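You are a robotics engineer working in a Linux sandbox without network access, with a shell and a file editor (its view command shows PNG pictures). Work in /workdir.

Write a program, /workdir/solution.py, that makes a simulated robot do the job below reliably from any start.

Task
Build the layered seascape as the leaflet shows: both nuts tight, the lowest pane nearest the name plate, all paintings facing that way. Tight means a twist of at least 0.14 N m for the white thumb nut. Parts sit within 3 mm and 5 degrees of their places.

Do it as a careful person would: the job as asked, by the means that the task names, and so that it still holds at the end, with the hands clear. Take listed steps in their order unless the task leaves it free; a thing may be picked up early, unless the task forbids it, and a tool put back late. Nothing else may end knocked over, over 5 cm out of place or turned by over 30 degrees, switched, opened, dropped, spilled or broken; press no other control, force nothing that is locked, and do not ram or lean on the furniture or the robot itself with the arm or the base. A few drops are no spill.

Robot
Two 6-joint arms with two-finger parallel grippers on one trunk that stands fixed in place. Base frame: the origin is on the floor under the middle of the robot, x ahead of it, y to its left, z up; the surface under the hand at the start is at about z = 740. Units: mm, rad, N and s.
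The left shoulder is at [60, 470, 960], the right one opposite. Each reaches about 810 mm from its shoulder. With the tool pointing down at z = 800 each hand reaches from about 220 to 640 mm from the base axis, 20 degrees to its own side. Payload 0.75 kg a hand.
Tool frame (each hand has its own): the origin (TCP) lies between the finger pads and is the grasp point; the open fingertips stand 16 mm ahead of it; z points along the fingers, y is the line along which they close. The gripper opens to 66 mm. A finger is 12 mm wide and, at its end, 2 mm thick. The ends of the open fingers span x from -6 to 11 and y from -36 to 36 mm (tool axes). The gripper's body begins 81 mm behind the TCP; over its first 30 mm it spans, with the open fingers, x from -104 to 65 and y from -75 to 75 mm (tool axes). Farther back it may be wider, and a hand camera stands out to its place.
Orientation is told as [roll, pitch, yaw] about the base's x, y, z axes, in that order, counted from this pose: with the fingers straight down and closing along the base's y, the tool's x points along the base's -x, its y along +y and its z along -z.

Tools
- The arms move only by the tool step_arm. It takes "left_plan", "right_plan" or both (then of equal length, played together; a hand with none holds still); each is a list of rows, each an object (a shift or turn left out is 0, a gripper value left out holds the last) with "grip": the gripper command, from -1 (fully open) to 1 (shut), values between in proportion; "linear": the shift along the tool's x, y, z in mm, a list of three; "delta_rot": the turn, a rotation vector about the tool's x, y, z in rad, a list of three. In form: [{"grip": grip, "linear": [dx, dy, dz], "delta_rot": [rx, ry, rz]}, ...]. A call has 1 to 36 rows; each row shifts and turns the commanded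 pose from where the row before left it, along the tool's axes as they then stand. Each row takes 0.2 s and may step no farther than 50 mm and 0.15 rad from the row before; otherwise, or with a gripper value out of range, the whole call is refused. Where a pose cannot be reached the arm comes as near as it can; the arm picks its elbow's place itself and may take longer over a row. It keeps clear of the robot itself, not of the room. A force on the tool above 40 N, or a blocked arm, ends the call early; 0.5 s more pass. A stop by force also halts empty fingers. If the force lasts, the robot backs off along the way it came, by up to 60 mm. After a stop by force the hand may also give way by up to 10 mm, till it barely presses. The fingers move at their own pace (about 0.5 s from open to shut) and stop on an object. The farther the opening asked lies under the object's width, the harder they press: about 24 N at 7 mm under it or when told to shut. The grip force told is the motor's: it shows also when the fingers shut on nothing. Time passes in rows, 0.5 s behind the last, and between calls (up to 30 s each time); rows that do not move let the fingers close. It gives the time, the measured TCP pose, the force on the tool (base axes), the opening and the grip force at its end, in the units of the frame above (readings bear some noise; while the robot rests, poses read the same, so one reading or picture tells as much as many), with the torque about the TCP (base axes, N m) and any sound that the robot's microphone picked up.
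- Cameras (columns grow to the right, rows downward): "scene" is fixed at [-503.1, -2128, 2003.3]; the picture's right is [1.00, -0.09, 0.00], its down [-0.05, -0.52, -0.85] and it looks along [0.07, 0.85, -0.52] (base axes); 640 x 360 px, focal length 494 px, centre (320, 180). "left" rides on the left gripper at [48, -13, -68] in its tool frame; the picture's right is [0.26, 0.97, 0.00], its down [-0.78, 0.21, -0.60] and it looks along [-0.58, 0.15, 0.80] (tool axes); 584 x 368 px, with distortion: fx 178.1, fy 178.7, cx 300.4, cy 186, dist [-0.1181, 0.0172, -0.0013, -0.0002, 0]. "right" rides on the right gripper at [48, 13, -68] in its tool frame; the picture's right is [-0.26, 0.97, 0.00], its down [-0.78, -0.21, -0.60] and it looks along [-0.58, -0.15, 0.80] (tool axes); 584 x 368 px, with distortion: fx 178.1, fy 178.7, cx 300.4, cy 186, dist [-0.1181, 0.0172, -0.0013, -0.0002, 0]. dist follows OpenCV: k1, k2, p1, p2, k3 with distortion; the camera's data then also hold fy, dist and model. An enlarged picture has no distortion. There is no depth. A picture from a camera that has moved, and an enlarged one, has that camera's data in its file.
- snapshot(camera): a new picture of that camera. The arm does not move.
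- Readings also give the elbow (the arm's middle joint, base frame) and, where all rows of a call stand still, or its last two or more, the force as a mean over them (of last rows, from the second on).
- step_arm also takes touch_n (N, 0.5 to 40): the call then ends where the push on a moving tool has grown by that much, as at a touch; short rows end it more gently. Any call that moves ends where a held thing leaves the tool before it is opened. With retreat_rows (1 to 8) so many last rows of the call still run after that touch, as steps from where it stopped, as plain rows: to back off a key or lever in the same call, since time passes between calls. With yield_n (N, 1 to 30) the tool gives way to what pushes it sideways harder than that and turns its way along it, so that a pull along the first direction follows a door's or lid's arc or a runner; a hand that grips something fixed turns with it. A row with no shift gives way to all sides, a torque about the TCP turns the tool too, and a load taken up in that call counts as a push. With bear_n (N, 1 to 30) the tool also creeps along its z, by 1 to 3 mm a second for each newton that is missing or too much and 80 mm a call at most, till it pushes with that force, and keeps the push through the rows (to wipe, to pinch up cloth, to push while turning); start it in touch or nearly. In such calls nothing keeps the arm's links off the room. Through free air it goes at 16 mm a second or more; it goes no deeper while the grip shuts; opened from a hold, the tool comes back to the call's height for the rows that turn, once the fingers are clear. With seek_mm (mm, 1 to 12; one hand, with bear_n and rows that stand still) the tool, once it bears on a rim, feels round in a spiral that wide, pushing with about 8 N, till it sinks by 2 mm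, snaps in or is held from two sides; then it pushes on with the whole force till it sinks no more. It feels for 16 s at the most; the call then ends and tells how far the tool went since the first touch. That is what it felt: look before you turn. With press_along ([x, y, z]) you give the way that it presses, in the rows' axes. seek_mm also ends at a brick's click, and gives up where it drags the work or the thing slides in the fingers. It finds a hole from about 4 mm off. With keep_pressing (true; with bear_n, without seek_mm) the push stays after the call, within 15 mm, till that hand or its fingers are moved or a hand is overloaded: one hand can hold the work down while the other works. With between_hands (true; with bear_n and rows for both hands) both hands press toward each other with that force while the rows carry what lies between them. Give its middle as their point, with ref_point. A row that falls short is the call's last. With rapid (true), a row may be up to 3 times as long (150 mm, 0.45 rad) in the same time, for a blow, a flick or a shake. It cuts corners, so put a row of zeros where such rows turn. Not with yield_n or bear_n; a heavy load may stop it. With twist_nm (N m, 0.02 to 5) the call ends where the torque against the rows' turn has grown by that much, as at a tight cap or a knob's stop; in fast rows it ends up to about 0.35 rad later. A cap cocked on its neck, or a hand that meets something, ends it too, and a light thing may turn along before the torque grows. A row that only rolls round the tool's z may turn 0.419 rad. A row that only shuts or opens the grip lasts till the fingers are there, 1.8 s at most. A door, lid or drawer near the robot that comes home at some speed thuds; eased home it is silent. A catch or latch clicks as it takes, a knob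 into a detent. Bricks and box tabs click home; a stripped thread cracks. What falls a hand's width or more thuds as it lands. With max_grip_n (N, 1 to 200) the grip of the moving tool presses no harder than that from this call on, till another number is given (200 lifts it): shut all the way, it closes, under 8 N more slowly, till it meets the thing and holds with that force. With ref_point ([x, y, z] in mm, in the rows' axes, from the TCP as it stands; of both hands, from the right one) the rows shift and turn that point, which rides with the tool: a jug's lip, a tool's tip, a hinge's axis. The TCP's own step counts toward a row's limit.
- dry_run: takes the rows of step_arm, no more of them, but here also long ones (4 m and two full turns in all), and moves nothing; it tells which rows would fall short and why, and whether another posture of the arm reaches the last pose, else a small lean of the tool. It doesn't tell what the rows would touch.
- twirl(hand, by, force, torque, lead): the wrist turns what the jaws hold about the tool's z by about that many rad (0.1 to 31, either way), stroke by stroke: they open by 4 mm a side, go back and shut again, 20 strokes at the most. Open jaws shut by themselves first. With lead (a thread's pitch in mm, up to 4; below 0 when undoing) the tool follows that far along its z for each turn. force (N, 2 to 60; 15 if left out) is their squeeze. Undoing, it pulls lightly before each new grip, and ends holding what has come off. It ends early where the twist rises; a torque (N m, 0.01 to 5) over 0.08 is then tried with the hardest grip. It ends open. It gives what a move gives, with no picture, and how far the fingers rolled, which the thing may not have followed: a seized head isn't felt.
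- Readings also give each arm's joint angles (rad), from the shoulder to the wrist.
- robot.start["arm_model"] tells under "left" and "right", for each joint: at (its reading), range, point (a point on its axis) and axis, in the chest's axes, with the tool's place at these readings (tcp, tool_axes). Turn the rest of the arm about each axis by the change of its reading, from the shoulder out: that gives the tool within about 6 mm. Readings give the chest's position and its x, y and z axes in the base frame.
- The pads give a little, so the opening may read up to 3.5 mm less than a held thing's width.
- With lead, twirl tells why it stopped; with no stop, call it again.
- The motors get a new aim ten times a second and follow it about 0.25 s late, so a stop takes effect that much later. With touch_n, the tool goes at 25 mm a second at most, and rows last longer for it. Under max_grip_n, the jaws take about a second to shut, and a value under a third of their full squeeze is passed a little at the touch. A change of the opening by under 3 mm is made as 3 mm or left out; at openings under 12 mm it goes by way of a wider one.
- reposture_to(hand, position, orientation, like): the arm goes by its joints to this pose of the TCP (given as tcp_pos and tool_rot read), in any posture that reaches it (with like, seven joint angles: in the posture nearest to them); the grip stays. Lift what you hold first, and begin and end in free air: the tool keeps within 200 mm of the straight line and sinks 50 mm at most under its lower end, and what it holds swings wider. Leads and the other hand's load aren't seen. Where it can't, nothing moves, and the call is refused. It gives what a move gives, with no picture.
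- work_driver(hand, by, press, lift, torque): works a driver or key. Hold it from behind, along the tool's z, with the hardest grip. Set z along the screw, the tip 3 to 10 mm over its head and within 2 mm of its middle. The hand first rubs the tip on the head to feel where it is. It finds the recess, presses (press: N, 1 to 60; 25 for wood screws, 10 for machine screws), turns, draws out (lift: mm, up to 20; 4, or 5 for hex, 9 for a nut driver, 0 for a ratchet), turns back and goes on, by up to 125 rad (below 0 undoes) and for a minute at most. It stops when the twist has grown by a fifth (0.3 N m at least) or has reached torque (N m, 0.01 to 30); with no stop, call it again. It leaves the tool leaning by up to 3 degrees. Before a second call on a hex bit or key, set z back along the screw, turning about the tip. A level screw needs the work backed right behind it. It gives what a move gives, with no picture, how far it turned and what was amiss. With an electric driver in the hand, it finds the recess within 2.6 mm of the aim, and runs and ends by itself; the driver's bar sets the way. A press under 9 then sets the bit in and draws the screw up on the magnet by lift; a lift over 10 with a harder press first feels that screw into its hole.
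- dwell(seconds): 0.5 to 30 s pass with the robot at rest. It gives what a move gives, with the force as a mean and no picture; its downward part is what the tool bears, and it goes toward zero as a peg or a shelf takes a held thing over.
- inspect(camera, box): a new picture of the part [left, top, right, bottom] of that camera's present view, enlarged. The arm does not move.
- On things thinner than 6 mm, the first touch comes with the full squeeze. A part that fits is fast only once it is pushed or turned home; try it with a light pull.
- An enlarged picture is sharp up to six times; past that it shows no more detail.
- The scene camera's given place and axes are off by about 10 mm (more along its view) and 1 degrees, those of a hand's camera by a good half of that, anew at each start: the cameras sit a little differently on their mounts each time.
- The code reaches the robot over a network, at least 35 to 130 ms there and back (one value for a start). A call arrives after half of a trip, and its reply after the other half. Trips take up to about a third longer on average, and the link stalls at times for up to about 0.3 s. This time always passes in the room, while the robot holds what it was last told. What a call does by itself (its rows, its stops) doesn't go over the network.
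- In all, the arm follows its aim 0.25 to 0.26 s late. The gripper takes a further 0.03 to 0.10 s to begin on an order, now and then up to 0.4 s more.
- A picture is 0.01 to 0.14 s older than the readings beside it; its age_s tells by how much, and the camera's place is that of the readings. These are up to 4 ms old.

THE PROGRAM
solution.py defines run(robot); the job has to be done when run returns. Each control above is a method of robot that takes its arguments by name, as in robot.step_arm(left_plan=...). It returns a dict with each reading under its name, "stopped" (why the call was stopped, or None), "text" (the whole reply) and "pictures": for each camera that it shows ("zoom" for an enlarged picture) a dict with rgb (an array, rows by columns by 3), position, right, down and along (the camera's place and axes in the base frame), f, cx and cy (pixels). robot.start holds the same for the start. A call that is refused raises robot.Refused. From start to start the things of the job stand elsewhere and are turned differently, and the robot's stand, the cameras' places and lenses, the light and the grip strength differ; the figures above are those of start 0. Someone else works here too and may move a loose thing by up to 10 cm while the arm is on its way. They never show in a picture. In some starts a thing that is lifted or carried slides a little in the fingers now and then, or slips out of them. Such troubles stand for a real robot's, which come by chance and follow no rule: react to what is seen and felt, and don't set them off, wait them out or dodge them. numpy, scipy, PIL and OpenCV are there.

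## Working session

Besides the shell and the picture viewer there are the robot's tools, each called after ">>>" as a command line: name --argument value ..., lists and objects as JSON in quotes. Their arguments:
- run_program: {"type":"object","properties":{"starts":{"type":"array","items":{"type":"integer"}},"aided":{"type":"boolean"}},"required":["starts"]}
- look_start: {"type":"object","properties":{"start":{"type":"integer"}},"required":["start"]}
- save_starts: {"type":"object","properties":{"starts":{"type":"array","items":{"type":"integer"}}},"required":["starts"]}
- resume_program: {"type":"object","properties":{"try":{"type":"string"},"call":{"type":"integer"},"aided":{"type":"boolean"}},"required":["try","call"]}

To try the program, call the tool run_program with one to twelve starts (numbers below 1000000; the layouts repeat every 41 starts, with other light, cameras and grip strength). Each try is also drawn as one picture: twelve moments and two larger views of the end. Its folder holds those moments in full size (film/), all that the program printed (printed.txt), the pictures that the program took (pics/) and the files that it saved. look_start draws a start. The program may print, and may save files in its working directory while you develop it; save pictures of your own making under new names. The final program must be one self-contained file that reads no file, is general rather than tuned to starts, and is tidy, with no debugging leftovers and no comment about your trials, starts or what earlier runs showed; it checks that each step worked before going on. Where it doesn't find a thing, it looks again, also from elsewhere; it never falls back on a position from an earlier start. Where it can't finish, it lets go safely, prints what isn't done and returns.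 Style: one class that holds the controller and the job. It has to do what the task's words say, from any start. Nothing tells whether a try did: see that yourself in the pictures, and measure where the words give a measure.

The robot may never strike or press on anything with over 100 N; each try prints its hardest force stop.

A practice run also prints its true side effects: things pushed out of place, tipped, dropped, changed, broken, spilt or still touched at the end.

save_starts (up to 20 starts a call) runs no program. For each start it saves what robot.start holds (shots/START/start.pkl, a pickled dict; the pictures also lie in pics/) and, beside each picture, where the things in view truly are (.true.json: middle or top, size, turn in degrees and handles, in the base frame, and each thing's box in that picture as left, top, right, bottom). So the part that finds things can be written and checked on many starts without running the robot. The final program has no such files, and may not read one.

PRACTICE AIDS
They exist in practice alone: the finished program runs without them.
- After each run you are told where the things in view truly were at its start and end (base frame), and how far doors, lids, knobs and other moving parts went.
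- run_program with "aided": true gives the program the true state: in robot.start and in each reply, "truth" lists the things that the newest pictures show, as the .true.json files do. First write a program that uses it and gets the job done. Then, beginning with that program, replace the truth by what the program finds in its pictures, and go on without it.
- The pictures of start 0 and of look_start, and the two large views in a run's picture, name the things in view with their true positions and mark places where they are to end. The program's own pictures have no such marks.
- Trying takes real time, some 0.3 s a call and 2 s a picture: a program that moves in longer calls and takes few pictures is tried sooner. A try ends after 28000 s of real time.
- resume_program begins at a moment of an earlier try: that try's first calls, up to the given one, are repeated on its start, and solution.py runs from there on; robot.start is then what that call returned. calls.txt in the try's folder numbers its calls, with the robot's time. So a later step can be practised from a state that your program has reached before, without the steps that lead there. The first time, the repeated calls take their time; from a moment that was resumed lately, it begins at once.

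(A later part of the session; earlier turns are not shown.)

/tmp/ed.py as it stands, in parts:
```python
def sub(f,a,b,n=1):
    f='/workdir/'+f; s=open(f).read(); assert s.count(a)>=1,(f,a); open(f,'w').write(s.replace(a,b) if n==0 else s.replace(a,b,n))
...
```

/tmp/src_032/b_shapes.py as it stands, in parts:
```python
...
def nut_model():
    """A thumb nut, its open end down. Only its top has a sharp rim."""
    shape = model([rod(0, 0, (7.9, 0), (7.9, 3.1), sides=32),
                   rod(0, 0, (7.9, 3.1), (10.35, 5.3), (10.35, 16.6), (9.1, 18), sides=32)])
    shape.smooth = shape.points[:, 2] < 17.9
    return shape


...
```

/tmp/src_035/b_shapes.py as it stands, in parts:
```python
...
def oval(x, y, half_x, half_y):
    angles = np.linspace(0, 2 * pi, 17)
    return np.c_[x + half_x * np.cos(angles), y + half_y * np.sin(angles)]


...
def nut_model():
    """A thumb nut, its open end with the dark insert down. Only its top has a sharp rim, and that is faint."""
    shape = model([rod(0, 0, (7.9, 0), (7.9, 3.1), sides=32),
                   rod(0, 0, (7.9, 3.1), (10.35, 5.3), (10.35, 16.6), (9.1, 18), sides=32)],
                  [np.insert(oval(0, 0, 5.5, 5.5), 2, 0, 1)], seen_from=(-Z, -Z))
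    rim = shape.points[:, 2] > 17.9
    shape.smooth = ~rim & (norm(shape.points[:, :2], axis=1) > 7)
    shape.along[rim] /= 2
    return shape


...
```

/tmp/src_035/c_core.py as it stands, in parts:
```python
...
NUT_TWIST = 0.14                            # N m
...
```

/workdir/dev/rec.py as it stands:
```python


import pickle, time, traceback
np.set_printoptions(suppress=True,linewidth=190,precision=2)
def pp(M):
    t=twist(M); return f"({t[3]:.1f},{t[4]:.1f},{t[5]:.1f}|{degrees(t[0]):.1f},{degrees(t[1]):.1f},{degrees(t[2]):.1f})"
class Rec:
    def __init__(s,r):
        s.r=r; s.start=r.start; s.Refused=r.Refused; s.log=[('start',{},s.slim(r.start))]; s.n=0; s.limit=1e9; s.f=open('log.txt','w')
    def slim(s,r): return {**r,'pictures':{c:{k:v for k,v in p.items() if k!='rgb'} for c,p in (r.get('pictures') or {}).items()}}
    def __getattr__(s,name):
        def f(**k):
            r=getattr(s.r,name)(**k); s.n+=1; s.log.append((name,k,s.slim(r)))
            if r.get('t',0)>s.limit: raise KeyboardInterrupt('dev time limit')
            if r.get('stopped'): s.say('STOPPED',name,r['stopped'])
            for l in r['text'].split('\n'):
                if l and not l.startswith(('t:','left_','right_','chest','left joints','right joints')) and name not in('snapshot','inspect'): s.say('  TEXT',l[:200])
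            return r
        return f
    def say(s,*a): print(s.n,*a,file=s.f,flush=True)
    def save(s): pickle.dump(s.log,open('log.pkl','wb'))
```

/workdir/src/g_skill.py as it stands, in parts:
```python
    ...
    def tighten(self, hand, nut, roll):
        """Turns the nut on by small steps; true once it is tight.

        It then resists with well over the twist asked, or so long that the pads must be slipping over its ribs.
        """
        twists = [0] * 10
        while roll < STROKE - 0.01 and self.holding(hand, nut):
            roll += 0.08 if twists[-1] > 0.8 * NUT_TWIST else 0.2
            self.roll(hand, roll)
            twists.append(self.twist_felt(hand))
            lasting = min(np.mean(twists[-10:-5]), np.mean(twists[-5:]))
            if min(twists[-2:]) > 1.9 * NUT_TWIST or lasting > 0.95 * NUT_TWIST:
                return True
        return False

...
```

View /workdir/runs/035_start407/ov048.jpg

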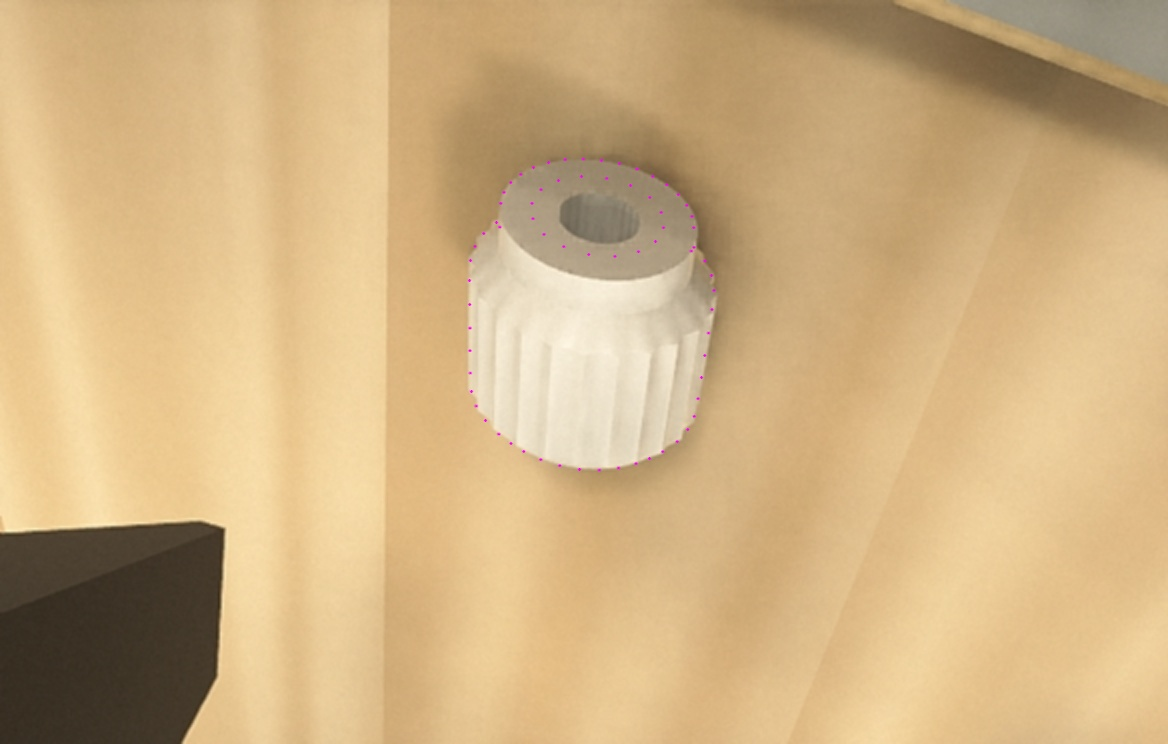

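```bash
cd /workdir && python3 - <<'E'
exec(open('/tmp/ed.py').read())
sub('src/g_skill.py','if min(twists[-2:]) > 1.9 * NUT_TWIST','if np.mean(twists[-2:]) > 1.9 * NUT_TWIST')
sub('src/b_shapes.py','oval(0, 0, 5.5, 5.5)','oval(0, 0, 3.2, 3.2)')
sub('src/b_shapes.py','its open end with the dark insert down','its open end down')
E
grep -h "TEXT" runs/035_*/log.txt runs/031_*/log.txt | sed 's/^[0-9]* *//; s/[0-9.-]\+/N/g' | sort | uniq -c | sort -rn | head -8 | cut -c1-200
export OMP_NUM_THREADS=1; (python3 /tmp/t18.py nut 0 2 > /tmp/a.txt 2>&1 & python3 /tmp/t18.py nut 1 2 > /tmp/b.txt 2>&1; wait); sort -k2,3 -k6 /tmp/a.txt /tmp/b.txt > /tmp/r1.txt; grep "nut TRUE" /tmp/r1.txt | head -4; grep TRUE /tmp/r1.txt | grep -v "True 0"
sh dev/lg.sh 035_start371 538 572 "glide\|travel\|TRUE" | cut -c1-190 | head -70
```

```text
      6 TEXT stopped in row N (right hand): the held thing left the tool; the commanded pose is now the measured one
      3 TEXT stopped in row N (left hand): the held thing left the tool; the commanded pose is now the measured one
      1 TEXT right hand out of reach, approached as far as the arm can: row N (row N: the arm can't take that pose from this posture; short by N mm and N rad)
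031_start366_042 nut TRUE True 1 0.52/46 0.90/31 0.45/61 | 0.50/46 0.90/31 0.48/61 4.4
031_start333_044 nut TRUE True 0 0.73/43 0.52/34 0.61/52 | 0.73/43 0.50/35 0.61/52 2.9
031_start346_043 nut TRUE True 0 0.73/47 0.50/28 0.40/69 | 0.74/47 0.44/29 0.38/69 4.4
031_start346_047 nut TRUE True 0 0.74/47 0.51/28 0.39/69 | 0.74/47 0.48/28 0.37/69 4.2
031_start366_042 nut TRUE True 1 0.52/46 0.90/31 0.45/61 | 0.50/46 0.90/31 0.48/61 4.4
539 DESCEND -> True
540 RELEASE left sunset pane base
541 grip left 10 -> 10.5 0.1
542 RELEASE -> None
542 LOCATE sunset pane
544 see base True 0.67/216/0.8 0.68/217/0.6 0.68/217/0.5 moved (-0.9,-0.4,-0.2|-0.0,0.1,-0.1) pose (394.5,25.0,749.7|-0.3,0.3,-2.1)
544 see sunset pane True 0.69/113/1.4 0.72/113/0.9 0.72/113/0.5 moved (-0.4,-0.4,-0.1|-1.4,-0.2,0.1) pose (65.7,0.2,31.0|-1.2,0.9,-90.0)
544 LOCATE -> None
544 STRAIGHTEN -> None
544 MOUNT -> None
544 MARK sunset t 951.7
546 see base True 0.76/316/1.8 0.77/316/2.0 0.77/316/1.3 moved (-0.4,-0.4,-0.5|-0.1,0.1,-0.0) pose (394.5,25.2,749.6|-0.4,0.2,-2.2)
546 see sand pane None 0.92/111/2.1 0.93/111/1.3 0.93/111/0.5 moved (-0.0,0.0,-0.0|0.0,-0.0,-0.0) pose (-66.2,0.2,31.0|-0.6,0.4,-89.9)
546 see surf pane None 0.83/111/1.0 0.84/111/0.6 0.84/111/0.2 moved (-0.0,0.0,-0.0|0.0,0.0,0.0) pose (-44.1,-0.3,30.9|-0.2,0.4,-90.1)
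546 see wave pane True 0.84/198/2.2 0.84/198/1.7 0.85/198/0.7 moved (0.5,0.3,0.1|0.4,0.1,-0.2) pose (-21.7,-0.1,31.0|0.2,-0.2,-90.2)
546 see boat pane True 0.91/139/0.9 0.91/139/0.8 0.91/139/0.4 moved (-0.0,-0.1,-0.0|-0.2,-0.0,0.1) pose (-0.1,-0.2,31.0|0.0,0.1,-90.1)
546 see lighthouse pane True 0.92/133/0.6 0.92/133/0.5 0.92/132/0.3 moved (-0.1,-0.0,-0.0|-0.1,-0.0,0.0) pose (22.1,-0.3,30.9|0.0,0.3,-90.2)
546 see hill pane True 0.90/124/1.7 0.91/124/1.2 0.91/124/0.4 moved (0.2,-0.0,0.0|-0.2,0.1,-0.2) pose (44.0,-0.1,31.0|-0.0,0.1,-90.1)
546 see sunset pane True 0.56/133/2.6 0.65/136/2.4 0.69/135/1.6 moved (-0.1,-0.2,0.5|-0.9,-0.4,0.3) pose (65.6,0.3,31.3|-2.3,1.4,-89.6)
546 STRAIGHTEN sunset pane
546 PLAN sunset pane ('left', 0, 0.1, np.float64(53.0), '(-6.4,0.0,118.0|-37.4,0.0,176.1)')
549 see base True 0.64/91/0.5 moved (0.1,-0.5,-0.0|-0.1,-0.0,0.0) pose (394.5,25.1,749.6|-0.3,0.2,-2.2)
549 DESCEND left
552 DESCEND -> False
552 RELEASE left sunset pane base
553 grip left 10 -> 10.2 0.2
554 RELEASE -> None
554 LOCATE sunset pane
556 see base True 0.69/218/0.9 0.69/218/0.7 0.69/217/0.4 moved (-1.3,-0.1,-0.5|0.0,0.1,0.0) pose (394.4,25.1,749.6|-0.3,0.2,-2.2)
556 see sunset pane True 0.63/113/1.3 0.63/113/0.8 0.70/111/1.3 moved (0.3,-0.3,-0.1|-2.6,0.1,-0.1) pose (65.7,-0.2,31.0|-2.0,2.1,-90.0)
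556 LOCATE -> None
556 STRAIGHTEN -> None
558 see base True 0.78/379/0.7 0.78/378/0.7 0.78/378/0.5 moved (-0.1,-0.4,-0.1|-0.0,0.0,-0.0) pose (394.4,25.0,749.6|-0.3,0.2,-2.2)
558 see sand pane None 0.91/113/2.0 0.93/113/1.3 0.93/113/0.5 moved (0.0,-0.0,0.0|-0.0,-0.0,0.0) pose (-66.2,0.2,31.0|-0.6,0.4,-89.9)
558 see surf pane None 0.81/135/1.5 0.81/135/1.0 0.81/134/0.5 moved (-0.0,0.0,-0.0|-0.0,-0.0,-0.0) pose (-44.1,-0.3,30.9|-0.2,0.4,-90.1)
558 see wave pane True 0.80/201/1.1 0.83/178/1.2 0.80/202/0.5 moved (0.1,0.2,0.1|0.0,0.0,-0.1) pose (-21.6,-0.2,31.0|0.2,-0.3,-90.2)
558 see boat pane True 0.88/144/0.9 0.89/144/0.8 0.89/144/0.4 moved (0.0,-0.1,0.0|-0.1,-0.0,0.1) pose (-0.2,-0.2,31.0|-0.1,0.2,-90.1)
558 see lighthouse pane True 0.90/138/0.6 0.90/138/0.4 0.90/138/0.3 moved (-0.0,-0.0,0.0|-0.1,-0.0,0.0) pose (22.0,-0.3,30.9|-0.0,0.3,-90.1)
558 see hill pane True 0.90/127/0.8 0.90/127/0.5 0.90/127/0.2 moved (0.1,0.0,0.1|-0.1,0.0,-0.0) pose (44.0,-0.2,31.0|-0.1,0.2,-90.1)
558 see sunset pane True 0.64/137/1.3 0.64/138/0.9 0.65/138/0.7 moved (0.1,-0.1,0.3|-0.2,0.0,0.0) pose (65.6,-0.3,31.1|-2.1,2.3,-90.0)
558 STRAIGHTEN sunset pane
558 PLAN sunset pane ('left', 0, 0.1, np.float64(53.0), '(-6.4,0.0,118.0|-37.4,0.0,176.1)')
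561 see base True 0.72/93/0.7 moved (0.2,-0.7,-0.1|-0.1,-0.0,0.1) pose (394.4,24.9,749.6|-0.3,0.2,-2.2)
561 DESCEND left
564 DESCEND -> True
565 RELEASE left sunset pane base
566 grip left 10 -> 10.2 0.1
567 RELEASE -> None
567 LOCATE sunset pane
569 see base True 0.68/215/0.8 0.67/217/0.7 0.68/216/0.6 moved (-1.2,-0.0,-0.4|0.0,0.1,0.0) pose (394.3,24.9,749.6|-0.3,0.2,-2.2)
569 see sunset pane True 0.69/95/0.7 0.70/94/0.3 0.70/94/0.1 moved (0.3,-0.0,-0.0|0.0,0.1,-0.1) pose (66.0,-0.1,31.0|0.1,0.0,-90.0)
569 LOCATE -> None
569 STRAIGHTEN -> None
571 see base True 0.75/329/0.5 0.75/329/0.5 0.75/329/0.4 moved (-0.0,-0.3,0.2|-0.0,-0.0,0.0) pose (394.3,24.8,749.6|-0.3,0.2,-2.2)
571 see sand pane None 0.91/112/1.9 0.92/112/1.2 0.93/113/0.5 moved (0.0,-0.0,0.0|-0.0,0.0,0.0) pose (-66.2,0.2,31.0|-0.6,0.4,-89.9)
571 see surf pane None 0.84/119/1.3 0.84/116/0.9 0.84/115/0.4 moved (0.0,-0.0,0.0|0.0,-0.0,-0.0) pose (-44.1,-0.3,30.9|-0.2,0.4,-90.1)
571 see wave pane True 0.84/200/0.9 0.83/178/1.8 0.84/201/0.5 moved (0.1,0.2,0.1|0.1,0.0,-0.0) pose (-21.6,-0.2,31.0|0.2,-0.3,-90.3)
571 see boat pane True 0.89/144/0.6 0.89/144/0.6 0.89/144/0.3 moved (0.0,-0.1,0.0|-0.1,-0.0,0.0) pose (-0.3,-0.2,31.0|-0.2,0.2,-90.0)
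571 see lighthouse pane True 0.90/137/0.3 0.90/137/0.3 0.90/137/0.3 moved (-0.0,-0.0,-0.0|-0.1,-0.0,0.0) pose (22.0,-0.2,30.9|-0.1,0.4,-90.1)
571 see hill pane True 0.91/127/0.5 0.91/127/0.4 0.91/127/0.1 moved (0.0,0.0,0.0|-0.0,0.0,-0.0) pose (44.0,-0.2,31.0|-0.1,0.2,-90.1)
571 see sunset pane True 0.70/133/1.1 0.70/132/0.8 0.70/133/0.6 moved (0.2,-0.1,0.2|-0.2,0.0,0.0) pose (65.9,-0.3,31.1|-0.0,0.2,-90.0)
571 MARK true t 986.1
```

```bash
cd /workdir && ls src dev && wc -l src/*.py && cat mk.sh && cat cfg.json && awk 'length>120 {print FILENAME": "FNR}' src/*.py
```

```text
dev:
aims.py
cams007.pkl
cams008.pkl
e1.py
e2.py
e3.py
e4.py
e5.py
e6.py
env.py
grab.py
hooks.py
ins.sh
j1.py
j2.py
k1.py
k2.py
kin0.py
l1.py
l2.py
lg.sh
lib0.py
off.py
off2.py
p1.py
p2.py
raw.py
rec.py
rp.py
rr.py
sum.sh
t1.py
t2.py
t3.py
t4.py
t5.py
t6.py
t7.py
t8.py
tune.py
u1.py
u2.py
u3.py
u4.py
u5.py
v0.py
w1.py
w10.py
w11.py
w12.py
w2.py
w3.py
w4.py
w5.py
w6.py
w7.py
w8.py
w9.py
x1.py
x2.py
x3.py
x4.py
y1.py
y2.py
zooms.pkl

src:
a_geom.py
b_shapes.py
c_core.py
d_motion.py
e_find.py
f_plan.py
g_skill.py
z_run.py
   182 src/a_geom.py
   449 src/b_shapes.py
   330 src/c_core.py
   224 src/d_motion.py
   227 src/e_find.py
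   166 src/f_plan.py
   570 src/g_skill.py
     4 src/z_run.py
  2152 total
#!/bin/sh
cd /workdir; cat src/[a-y]_*.py dev/rec.py dev/hooks.py dev/$1.py > solution.py; python3 -c "import solution" && wc -l solution.py
{"to":"true"}
```

```bash
cd /workdir && cat src/g_skill.py src/z_run.py
```

```text
    # ------------------------------------------------------------ handling

    def unrest(self, thing):
        """Covariance of a move that the thing may have made unseen."""
        if isinstance(thing.carrier, str):
            return spread_about(move(-PINCH) @ thing.pose, SLIP)
        if thing.carrier is None:
            return resting(thing.pose, 1.5, 0.015)
        return (IN_HOLDER if thing.carrier is self.board else IN_SEAT) + LEANING * (thing.kind == "pane")

    def check(self, view, thing):
        return self.see(view, thing, self.unrest(thing))

    def holding(self, hand, thing):
        return thing.width - 4.2 < self.opening(hand) < thing.width + 3

    def hover(self, hand, thing, goal, opening):
        """Takes the empty hand over its goal at the thing; gives its picture from there, if it arrives."""
        over = move(HOVER * Z) @ goal
        self.make_room(hand, over)
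        self.sync(hand)
        if not self.travel(hand, over, grip=grip_for(opening)):
            return None
        view = self.photograph(hand)
        self.see_fingers(view)
        if isinstance(thing.carrier, Record):
            self.see(view, thing.carrier)
        return view

    def descend(self, hand, goal):
        """Takes the open fingers straight down round a thing; false if they meet something."""
        self.glide(hand, [move(HOVER * Z) @ goal, move(21 * Z) @ goal], pace=0.5)
        return self.glide(hand, [move(9 * Z) @ goal], pace=0.4) and self.lower(hand, goal)

    def take_hold(self, thing, plan):
        """Shuts the fingers on the thing in the planned grasp; false if it isn't where it was or the grasp fails.

        A pane shows only edge on to the hand that takes it, so it is looked at beforehand.
        """
        def shifted():
            return norm((self.stance(thing) - planned)[:3, 3]) > 8
        hand, planned = plan.hand, self.stance(thing)
        if isinstance(thing.carrier, str):
            self.post_watcher(thing.carrier)
            self.watch(thing.carrier, thing, self.unrest(thing) + ASKEW)
        elif thing.kind == "pane" and thing.carrier is not None:
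            self.locate(thing)
        view = None if shifted() else self.hover(hand, thing, self.stance(thing) @ plan.grasp, plan.opening)
        if view is None:
            return False
        if thing.kind != "pane" and not self.check(view, thing):
            self.locate(thing)
            return False
        self.match_along(thing, view)
        if shifted():
            return False
        goal = self.stance(thing) @ plan.grasp
        if self.descend(hand, goal):
            self.grip(hand, 0)
            if self.holding(hand, thing):
                return True
        self.arms[hand].failed.append(goal)
        self.let_go(hand, thing)
        if not isinstance(thing.carrier, str):
            self.miss(thing)
        return False

    def miss(self, thing):
        """Looks for a thing that may have been pushed or fallen; a pane no longer counts as standing in its slot."""
        if thing.kind == "pane":
            self.put(thing, None, self.frame(thing), ASKEW)
        self.locate(thing)

    def let_go(self, hand, thing, back=False):
        """Opens the fingers and takes them off the thing: up along the pads, or straight back.

        Between panes they stay close together.
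        """
        self.arms[hand].held = None
        self.grip(hand, thing.width + (5 if self.opening(hand) < 16 and thing.kind == "pane" else SPREAD))
        tool = self.tool(hand)
        away = -Z if back else tool[2, :3] * [1, 0, 1]
        self.glide(hand, [within_reach(hand, tool @ move(HOVER * away / norm(away)))], pace=0.6)

    def pick(self, thing, plan):
        """Takes the thing up, or out of the other hand; false if it isn't where it was."""
        hand, carrier = plan.hand, thing.carrier
        if not self.take_hold(thing, plan):
            return False
        M = self.stance(thing)
        found = twist(inv(self.tool(hand)) @ M @ plan.grasp) * [0, 1, 0, 1, 0, 1]
        if thing.kind != "pane" or carrier is self.board:
            thing.origin = carrier, inv(self.frame(carrier)) @ M
        thing.grasp = plan.grasp
        self.put(thing, hand, untwist(found) @ inv(plan.grasp), 0)
        self.doubt(thing, 0.25 * self.unrest(thing))
        self.arms[hand].held = thing
        if isinstance(carrier, str):
            self.let_go(carrier, thing, back=True)
        else:
            self.glide(hand, [move(HOVER * Z) @ self.tool(hand)], pace=0.4)
        return True

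    def release(self, hand, thing, carrier, M):
        """Lets go of the thing, which is at M in this carrier's frame."""
        self.let_go(hand, thing)
        self.put(thing, carrier, M, 0)
        self.doubt(thing, self.unrest(thing))

    def recover(self, thing, seat=None):
        """Finds a thing that has slipped out of the fingers, first in its holder or seat if it was over that."""
        M = self.frame(thing)
        places = [(None, flat(*M[:2, 3], yaw_of(M))), thing.origin] + ([] if seat is None else [(self.base, seat)])
        near = [place for place in places if norm((self.frame(place[0]) @ place[1] - M)[:2, 3]) < 15]
        self.release(thing.carrier, thing, *near[-1])
        self.miss(thing)

    def set_down(self, hand, carrier, M):
        """Stands the held thing at M in this carrier's frame."""
        def tool(height):
            return move(height * Z) @ self.frame(carrier) @ M @ inv(thing.pose)
        thing = self.arms[hand].held
        self.make_room(hand, tool(0))
        self.travel(hand, tool(26))
        view = self.photograph(hand)
        if carrier is not None:
            self.see(view, carrier)
        self.check(view, thing)
        self.glide(hand, [tool(14)], pace=0.4)
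        if not self.lower(hand, tool(-0.5)):
            self.lower(hand, tool(-0.5), (1, 4))
        self.release(hand, thing, carrier, M)
        if thing.kind == "pane" or not self.check(self.photograph(hand), thing):
            self.locate(thing)

    def tool_for(self, thing, M):
        """The tool's pose that brings the held thing to M in the base's frame."""
        return self.frame(self.base) @ M @ inv(thing.pose)

    def post_watcher(self, hand):
        """Sets the other hand where it sees the face of the held pane, which this hand sees only edge on."""
        pane = self.arms[hand].held
        toward = self.base.pose[:3, :3] @ (1, 0.7 * SIDE[hand], -0.8)
        swept = np.vstack([self.around(OTHER[hand]) + self.base.pose[:3, :3] @ (-12, y, 0) for y in (-60, 0, 60)])
        found = self.lookout(carry(self.frame(pane), 1.4 * pane.shape.middle), 220, toward, swept)
        if found is not None:
            self.travel(*found, grip=-1)

    def watch(self, hand, thing, motion):
        """Looks at the base and at the thing over it or in it; tells of each whether it is there."""
        views = [self.photograph(hand)]
        if thing.kind == "pane":
            points = np.vstack([carry(self.frame(part), part.shape.corners) for part in (thing, self.base)])
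            views.insert(0, self.photograph(OTHER[hand], points))
        return self.see_in(views, self.base, self.unrest(self.base)), self.see_in(views, thing, motion)

    def astray(self, thing, M, upright=False):
        """How far the thing's corners are, or once upright would be, from their places at M in the base's frame."""
        corners, here = thing.shape.corners, self.stance(thing) if upright else self.frame(thing)
        return carry(inv(self.frame(self.base) @ M) @ here, corners) - corners

    def approach(self, hand, M):
        """Brings the held thing to M, just over the base, with the base in sight."""
        thing = self.arms[hand].held
        for _ in range(3):
            over = self.tool_for(thing, move(16 * Z) @ M)
            arriving = norm((over - self.tool(hand))[:2, 3]) > 45
            if arriving:
                self.make_room(hand, over)
            self.travel(hand, over)
            if arriving and thing.kind == "pane":
                self.post_watcher(hand)
            if self.watch(hand, thing, self.unrest(thing))[0]:
                break
            self.locate(self.base)
        self.glide(hand, [self.tool_for(thing, move(7 * Z) @ M)], pace=0.4)
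        self.watch(hand, thing, self.unrest(thing))
        self.glide(hand, [self.tool_for(thing, M)], pace=0.4)

    def easiest_way(self, hand, seat):
        """The way in that suits the arm; if the thing has turned in the fingers, the one that turns it back."""
        thing = self.arms[hand].held
        ways = seat @ ways_in(thing)
        tools = self.tool_for(thing, ways[:, 0])
        turned = norm(twist(inv(self.frame(self.base) @ seat @ thing.grasp) @ tools)[:, :3], axis=1)
        return ways[np.argmin(np.minimum(self.effort(hand, tools), 50) + stretch(hand, tools) / 100
                              + 2 * tools[:, 2, 2] + 12 * turned)]

    def insert(self, hand, seat):
        """Takes the held thing into its seat. Where it stands on something instead, tries a little aside.

        What holds fast as it is lifted for the next try is in.
        """
        thing = self.arms[hand].held
        for number, radius in enumerate((0, 0, 0, 1.5, 1.5, 1.5, 2.5, 2.5, 2.5)):
            aside = move(radius * carry(spin(Z, 2.4 * number), X))
            way = aside @ self.easiest_way(hand, seat)
            self.approach(hand, way[0])
            for step, row in zip(way[1:], thing.way[1:]):
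                goal = self.tool_for(thing, step)
                if not (self.lower(hand, goal, row[5:]) or self.lower(hand, goal, (3, 4))):
                    break
            if self.entered(hand, seat):
                return True
            here = self.tool(hand)
            lifted = move((self.tool_for(thing, move(8 * Z) @ way[0]) - here)[2, 3] * Z) @ here
            self.glide(hand, [lifted], pace=0.4, free=False)
            if (lifted - self.tool(hand))[2, 3] > 6:
                self.glide(hand, [here], pace=0.4, free=False)
                return True
        return False

    def entered(self, hand, seat):
        """Looks whether the held thing is well down in its seat."""
        thing = self.arms[hand].held
        self.watch(hand, thing, self.unrest(thing))
        return self.astray(thing, seat)[:, 2].max() < thing.short and (thing.kind != "nut" or self.start_thread(hand))

    def start_thread(self, hand):
        """Gives the held nut its first turn; true if the stud then holds it against a push from the side."""
        self.roll(hand, STROKE)
        turned, base = self.tool(hand), self.frame(self.base)
        self.glide(hand, [move(-2 * Z) @ turned @ move(9 * Y)], pace=0.4, free=False)
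        self.check(self.photograph(hand), self.base)
        gone = inv(self.frame(self.base)) @ self.tool(hand) - inv(base) @ turned
        self.glide(hand, [turned], pace=0.4, free=False)
        return norm(gone[:2, 3]) < 4.5

    def review(self, hand, thing):
        """Looks at a thing just left in the base."""
        if not all(self.watch(hand, thing, self.unrest(thing) if thing.kind == "pane" else ASKEW)):
            self.locate(thing)

    def sits(self, thing, seat, above=0, upright=False):
        """Whether the thing is in this seat, or at most so far above it."""
        astray, play = self.astray(thing, seat, upright), above / 3
        astray[:, 2] -= np.clip(astray[:, 2].mean(), 0, above)
        return thing.carrier is self.base and norm(astray.mean(0)) < 2.2 + play and abs(astray).max() < 4 + play

    def straighten(self, pane, seat):
        """Stands a pane upright that leans in its notches, with its top edge loose between the fingertips."""
        plan = self.plan(pane, skip=self.panes)
        if plan.cost == np.inf:
            return
        hand, grasp = plan.hand, move(10 * Z) @ plan.grasp
        if self.hover(hand, pane, self.frame(pane) @ grasp, pane.width + 9):
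            if self.descend(hand, self.frame(pane) @ grasp):
                self.glide(hand, [self.stance(pane) @ grasp], pace=0.3)
            self.release(hand, pane, self.base, seat)
            self.locate(pane)

    def straddle(self, hand, nut):
        """Centres the open fingers round a nut on its stud, wound back for a stroke."""
        def goal(height=0):
            M = self.frame(self.base) @ move(nut.pose[:3, 3] + (20 + height) * Z)
            return M @ self.wound_back(hand, M @ DOWN) @ DOWN @ move(-2.5 * X)
        for _ in range(4):
            if norm((self.tool(hand) - goal())[:3, 3]) > 25:
                self.make_room(hand, goal())
                self.travel(hand, goal(HOVER), grip=grip_for(nut.width + 11))
            view = self.photograph(hand)
            self.see_fingers(view)
            if not self.check(view, self.base):
                self.let_go(hand, nut)
                self.locate(self.base)
                continue
            if norm((self.tool(hand) - goal())[:3, 3]) < 2.4:
                return
            self.glide(hand, [move((goal(14) - self.tool(hand))[2, 3] * Z) @ self.tool(hand), goal(14)], pace=0.5)
            self.glide(hand, [goal(6)], pace=0.4)
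            self.lower(hand, goal())

    def screw(self, nut, seat):
        """Runs the started nut down its stud, stroke by stroke; true once it is tight on the rail."""
        at = self.frame(self.base) @ seat[None]
        hand = min(SIDE, key=lambda hand: (self.efforts(hand, nut, at) + upright_only(nut)).min())
        free = min(FREE_RUN - 2 * STROKE, 2 * pi * (self.astray(nut, seat)[:, 2].mean() + 1))
        self.put(nut, self.base, seat, 0)
        tight, misses = False, 0
        for _ in range(10):
            self.straddle(hand, nut)
            quick = np.clip(free, 0, 2 * STROKE)
            self.roll(hand, quick - STROKE, 0)
            free -= quick
            misses = 0 if self.holding(hand, nut) else misses + 1
            tight = self.tighten(hand, nut, quick - STROKE)
            if tight or misses == 2:
                break
            self.roll(hand, -STROKE, nut.width + 11)
        self.release(hand, nut, self.base, seat)
        self.review(hand, nut)
        return tight and self.sits(nut, seat, 1)

    def tighten(self, hand, nut, roll):
        """Turns the nut on by small steps; true once it is tight.

        It then resists with well over the twist asked, or so long that the pads must be slipping over its ribs.
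        """
        twists = [0] * 10
        while roll < STROKE - 0.01 and self.holding(hand, nut):
            roll += 0.08 if twists[-1] > 0.8 * NUT_TWIST else 0.2
            self.roll(hand, roll)
            twists.append(self.twist_felt(hand))
            lasting = min(np.mean(twists[-10:-5]), np.mean(twists[-5:]))
            if np.mean(twists[-2:]) > 1.9 * NUT_TWIST or lasting > 0.95 * NUT_TWIST:
                return True
        return False

    def drag(self, goal):
        """Slides the base to this place and then turns it there, holding it by the light bar."""
        base = self.base
        for _ in range(8):
            shift = (goal - base.pose)[:3, 3] * [1, 1, 0]
            turn = np.clip(wrap(yaw_of(goal) - yaw_of(base.pose)), -2.4, 2.4)
            plan = self.plan(base, None, upright_only(base), (base, self.bar))
            sliding = norm(shift) > 14 or abs(turn) > 0.25 and plan.cost == np.inf
            if sliding:
                plan = self.plan(base, move([shift]) @ base.pose, 0, (base, self.bar))
            if plan.cost == np.inf or not sliding and abs(turn) <= 0.25:
                return
            hand = plan.hand
            if not sliding and abs(self.roll_at(hand, base.pose @ plan.grasp) - turn / 2) > pi / 2:
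                plan.grasp = spin(Z, pi) @ plan.grasp
            if not self.take_hold(base, plan):
                continue
            start, tool = base.pose, self.tool(hand)
            if sliding:
                shares = 0.1, 1 + 10 / max(norm(shift), 10)
                self.glide(hand, [move(shift * share - 3 * Z) @ tool for share in shares], pace=0.3, free=False)
            else:
                self.roll(hand, self.roll_at(hand, tool) - turn - 0.25 * np.sign(turn), pace=0.25)
            M = self.tool(hand) @ inv(tool) @ start
            base.pose = flat(*M[:2, 3], yaw_of(M))
            self.let_go(hand, base)
            view = self.photograph(hand)
            if not self.match(base, [view], [start, *line(start, base.pose, 9)], 3, 0.04):
                self.locate(base)
                view = self.photograph(hand)
            if not self.see(view, self.bar, ASKEW):
                self.locate(self.bar)
            self.mount(self.bar, BAR_SEATS)

    def make_way(self, thing):
        """Slides a pane outward in its holder, if that lets a hand get at the thing much better."""
        best = Record(cost=min(self.plan(thing).cost, 60) - 3, pane=None)
        for pane, (x, y) in zip(self.panes, HOLDERS):
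            rest = pane.pose
            if pane.carrier is self.board and norm((self.frame(pane) - self.frame(thing))[:2, 3]) < 130:
                others = KDTree(self.obstacles(pane, self.board))
                for shift in (45, 70) if best.cost > 2 else ():
                    goal = pane.pose = flat(x, y + shift * np.sign(y), -pi / 2, 0)
                    cost = self.plan(thing).cost + shift / 30 if norm((goal - rest)[:2, 3]) > 12 else np.inf
                    if cost < best.cost and others.query(carry(self.frame(pane), pane.shape.cloud))[0].min() > 2:
                        best = Record(cost=cost, pane=pane, goal=goal)
                    pane.pose = rest
        if best.pane is None:
            return False
        pane, goal = best.pane, best.goal
        plan = self.plan(pane, self.frame(self.board) @ goal[None])
        if plan.cost < np.inf and self.take_hold(pane, plan):
            shift = (self.frame(self.board) @ goal - self.frame(pane))[:3, 3]
            self.glide(plan.hand, [move(shift + Z) @ self.tool(plan.hand)], pace=0.2, free=False)
            self.release(plan.hand, pane, self.board, goal)
            self.locate(pane)
        return plan.cost < np.inf

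    def turn_over(self, thing):
        """Takes a rail or the bar that lies on its side or back to a free place, and lets it roll to the next face."""
        M, usual = self.frame(thing), (thing.grasps, thing.width)
        quarters = round(np.arctan2(M[2, 1], M[2, 2]) / (pi / 2))
        rest = lying(thing.shape, quarters)
        _, thing.width, height = np.ptp(carry(rest, thing.shape.corners), axis=0)
        thing.grasps = inv(rest) @ grasps((-55, -33, -11, 11, 33, 55), height - 5, (0, pi), LEANS)
        share, drop = (0.38, 0) if abs(quarters) == 1 else (0.62, 22)
        tilted = move(drop * Z) @ lying(thing.shape, share * quarters)
        places, room = self.free_places(thing, np.empty((0, 3)))
        try:
            plan = self.plan(thing, places @ tilted, (60 / room[:, None]) ** 2)
            if plan.cost == np.inf:
                raise RuntimeError(f"no hand can turn the {thing.name} over")
            if self.pick(thing, plan):
                self.set_down(plan.hand, None, places[plan.goal] @ tilted)
                self.locate(thing)
        finally:
            thing.grasps, thing.width = usual

    def scoop(self, pane, seat):
        """Takes up a lying pane by its side and holds it upright for the other hand."""
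        plan = self.plan_scoop(pane, self.frame(self.base) @ seat)
        if plan.cost == np.inf:
            raise RuntimeError(f"no finger gets under the {pane.name}")
        hand = plan.hand
        view = self.hover(hand, pane, plan.way[0], SCOOP_OPENING)
        if view is None or self.see(view, self.board) is False or not self.check(view, pane):
            return self.locate(pane)
        way = self.scoop_way(pane, plan.grasp, plan.slope)
        if self.descend(hand, way[0]) and self.glide(hand, way[1:2], pace=0.2, free=False):
            self.grip(hand, 0)
            self.glide(hand, way[2:], pace=0.3, free=False)
        if not self.holding(hand, pane):
            self.arms[hand].failed.append(way[1])
            self.let_go(hand, pane, back=True)
            return self.locate(pane)
        self.put(pane, hand, inv(plan.grasp), 0)
        self.doubt(pane, 4 * self.unrest(pane))
        self.arms[hand].held = pane
        self.glide(hand, [within_reach(hand, move(HOVER * Z) @ self.tool(hand))], pace=0.4)
        self.make_room(hand, plan.meeting @ plan.grasp)
        self.travel(hand, plan.meeting @ plan.grasp)

    # ------------------------------------------------------------ the job

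    def stage(self, thing, goals, extra=0, avoid=np.empty((0, 3))):
        """Moves the thing about the felt till one grasp takes it to one of the goals; gives that plan."""
        for _ in range(8):
            in_the_way = (norm((avoid - self.frame(thing)[:3, 3])[:, :2], axis=1) < 26).any()
            plan = Record(cost=np.inf) if in_the_way else self.plan(thing, goals, extra)
            if thing.carrier is not None or thing.kind == "pane" or plan.cost < 7:
                break
            if self.make_way(thing):
                continue
            relay = self.relay(thing, goals, extra, avoid)
            if plan.cost <= relay.cost + 3:
                break
            try:
                if self.pick(thing, relay):
                    self.set_down(relay.hand, None, relay.place)
            except LookupError:
                self.recover(thing)
        if plan.cost == np.inf:
            raise RuntimeError(f"no hand can take the {thing.name} to its place")
        return plan

    def mount(self, thing, seats):
        """Puts a part into one of these seats; takes it anew if it slips from the fingers, has fallen or sits badly.

        A nut is only started on its stud. A loose part that no hand seems to get at is looked at once more.
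        """
        is_nut, looked_again = thing.kind == "nut", False
        for attempt in range(12):
            if any(self.sits(thing, seat, 6 * is_nut, upright=attempt > 6) for seat in seats):
                return
            fallen, left_at = thing.carrier is None and self.frame(thing)[2, 2] < 0.72, None
            try:
                if thing.kind == "pane" and self.sits(thing, seats[0], upright=True):
                    self.straighten(thing, seats[0])
                elif fallen and thing.kind == "pane":
                    self.scoop(thing, seats[0])
                elif fallen and not is_nut:
                    self.turn_over(thing)
                else:
                    plan = self.stage(thing, self.frame(self.base) @ seats, upright_only(thing) if is_nut else 0)
                    left_at = move(5.5 * is_nut * Z) @ seats[plan.goal]
                    if self.pick(thing, plan):
                        self.place(plan.hand, seats[plan.goal], left_at)
            except LookupError:
                self.recover(thing, left_at)
            except RuntimeError:
                if looked_again or thing.carrier is not None or thing.pose is None:
                    raise
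                self.locate(thing)
                looked_again = True
        raise RuntimeError(f"the {thing.name} doesn't go into its place")

    def place(self, hand, seat, left_at):
        """Leaves the held thing in its seat, or else where it came from."""
        thing = self.arms[hand].held
        if thing.kind == "nut":
            seat = seat @ self.wound_back(hand, self.tool_for(thing, seat))
        if self.insert(hand, seat):
            self.release(hand, thing, self.base, left_at)
            self.review(hand, thing)
        else:
            self.set_down(hand, *thing.origin)

    def share_out(self, pair, seats):
        """Pairs two like parts with the two sides of the base, so that each has an easy way."""
        def cost(thing, side):
            here, goals = self.frame(thing), seats(side)
            return min(self.onward(thing, here[None], goals)[0], 10) + norm((goals[0] - here)[:2, 3]) / 50
        sides = min(((1, -1), (-1, 1)), key=lambda sides: sum(map(cost, pair, sides)))
        return list(zip(pair, sides))

    def find_all(self):
        for _ in range(3):
            views = self.survey()
            if self.find_base(views) and self.find_board(views):
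                break
        else:
            raise RuntimeError("the base and its board can't be found")
        for thing in [self.bar, *self.rails, *self.nuts]:
            self.search(thing, views)
        self.find_name_plate()

    def fit_rails(self):
        for rail, side in self.share_out(self.rails, lambda side: self.base.pose @ rail_seat(side)[None]):
            self.mount(rail, rail_seat(side)[None])
            self.base.shape, rail.pose = joined(self.base.shape, rail.shape, rail_seat(side)), None
            self.base.least_share = rail.least_share

    def bring_base_near(self):
        """Clears the nuts out of the base's way, each to its side, and slides the base to where the hands reach it."""
        way, poses = self.way_home(), []
        for start, goal in itertools.pairwise(way):
            moved = move((goal - start)[:3, 3]) @ start
            poses += [start, *line(start, moved), *line(moved, goal)]
        swept = carry(np.array(poses), cloud(box(-92, 92, -92, 92, 0, 0), 15)).reshape(-1, 3)
        for nut, side in self.share_out(self.nuts, lambda side: way[-1] @ nut_seats(side)):
            self.stage(nut, way[-1] @ nut_seats(side), upright_only(nut), swept)
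        for goal in way[1:]:
            self.drag(goal)

    def fit_nuts(self):
        for nut, side in self.share_out(self.nuts, lambda side: self.base.pose @ nut_seats(side)):
            seats = nut_seats(side)
            for _ in range(4):
                self.mount(nut, seats)
                if self.screw(nut, min(seats, key=lambda seat: norm(seat - nut.pose))):
                    break
            else:
                raise RuntimeError("a nut doesn't get tight")

    def true_up(self):
        """Looks over the finished row from the front, and straightens the panes that a finger has tipped."""
        seats = [pane_seat(number) for number in range(len(self.panes))]
        for aside in (0.3, -0.3, 0, 0.3):
            base = self.frame(self.base)
            view = self.view_from(carry(base, (15, 0, 95)), 220, base[:3, :3] @ (1, aside, -1.2),
                                  carry(base, box(-92, 92, -92, 92, 20, 130)))
            if view is not None and self.check(view, self.base):
                leaning = [(pane, seat) for pane, seat in zip(self.panes, seats)
                           if self.check(view, pane) and not self.sits(pane, seat)]
                if not leaning:
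                    return
                for pane, seat in reversed(leaning):
                    self.straighten(pane, seat)
        raise RuntimeError("the panes aren't seen to stand upright")

    def give_up(self):
        """Stands what is held back where it came from."""
        for hand, arm in self.arms.items():
            thing = arm.held
            if thing is not None:
                    self.set_down(hand, *thing.origin)
                arm.held = None
            self.grip(hand, 66)

    def build(self):
        """The steps of the leaflet, in their order."""
        steps = [("finding the parts", self.find_all),
                 ("the light bar", functools.partial(self.mount, self.bar, BAR_SEATS)),
                 ("the rails", self.fit_rails),
                 ("bringing the base within reach", self.bring_base_near),
                 ("the nuts", self.fit_nuts)]
        steps += [("the " + pane.name, functools.partial(self.mount, pane, pane_seat(number)[None]))
                  for number, pane in enumerate(self.panes)]
        steps.append(("the last check", self.true_up))
        for number, (_, step) in enumerate(steps):
            try:
                step()
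            except Exception as trouble:
                print(f"Stopped: {trouble}. Not done: {', '.join(name for name, _ in steps[number:])}.")
                self.give_up()
                break
        else:
            print("The seascape is built.")
        for hand in SIDE:
            self.withdraw(hand)


def run(robot):
    SeascapeBuilder(robot).build()
```

```bash
cd /workdir && cat src/*.py > solution.py && python3 -c "import solution" && cp solution.py /tmp/final_036.py && wc -l solution.py
```

```text
2152 solution.py
```

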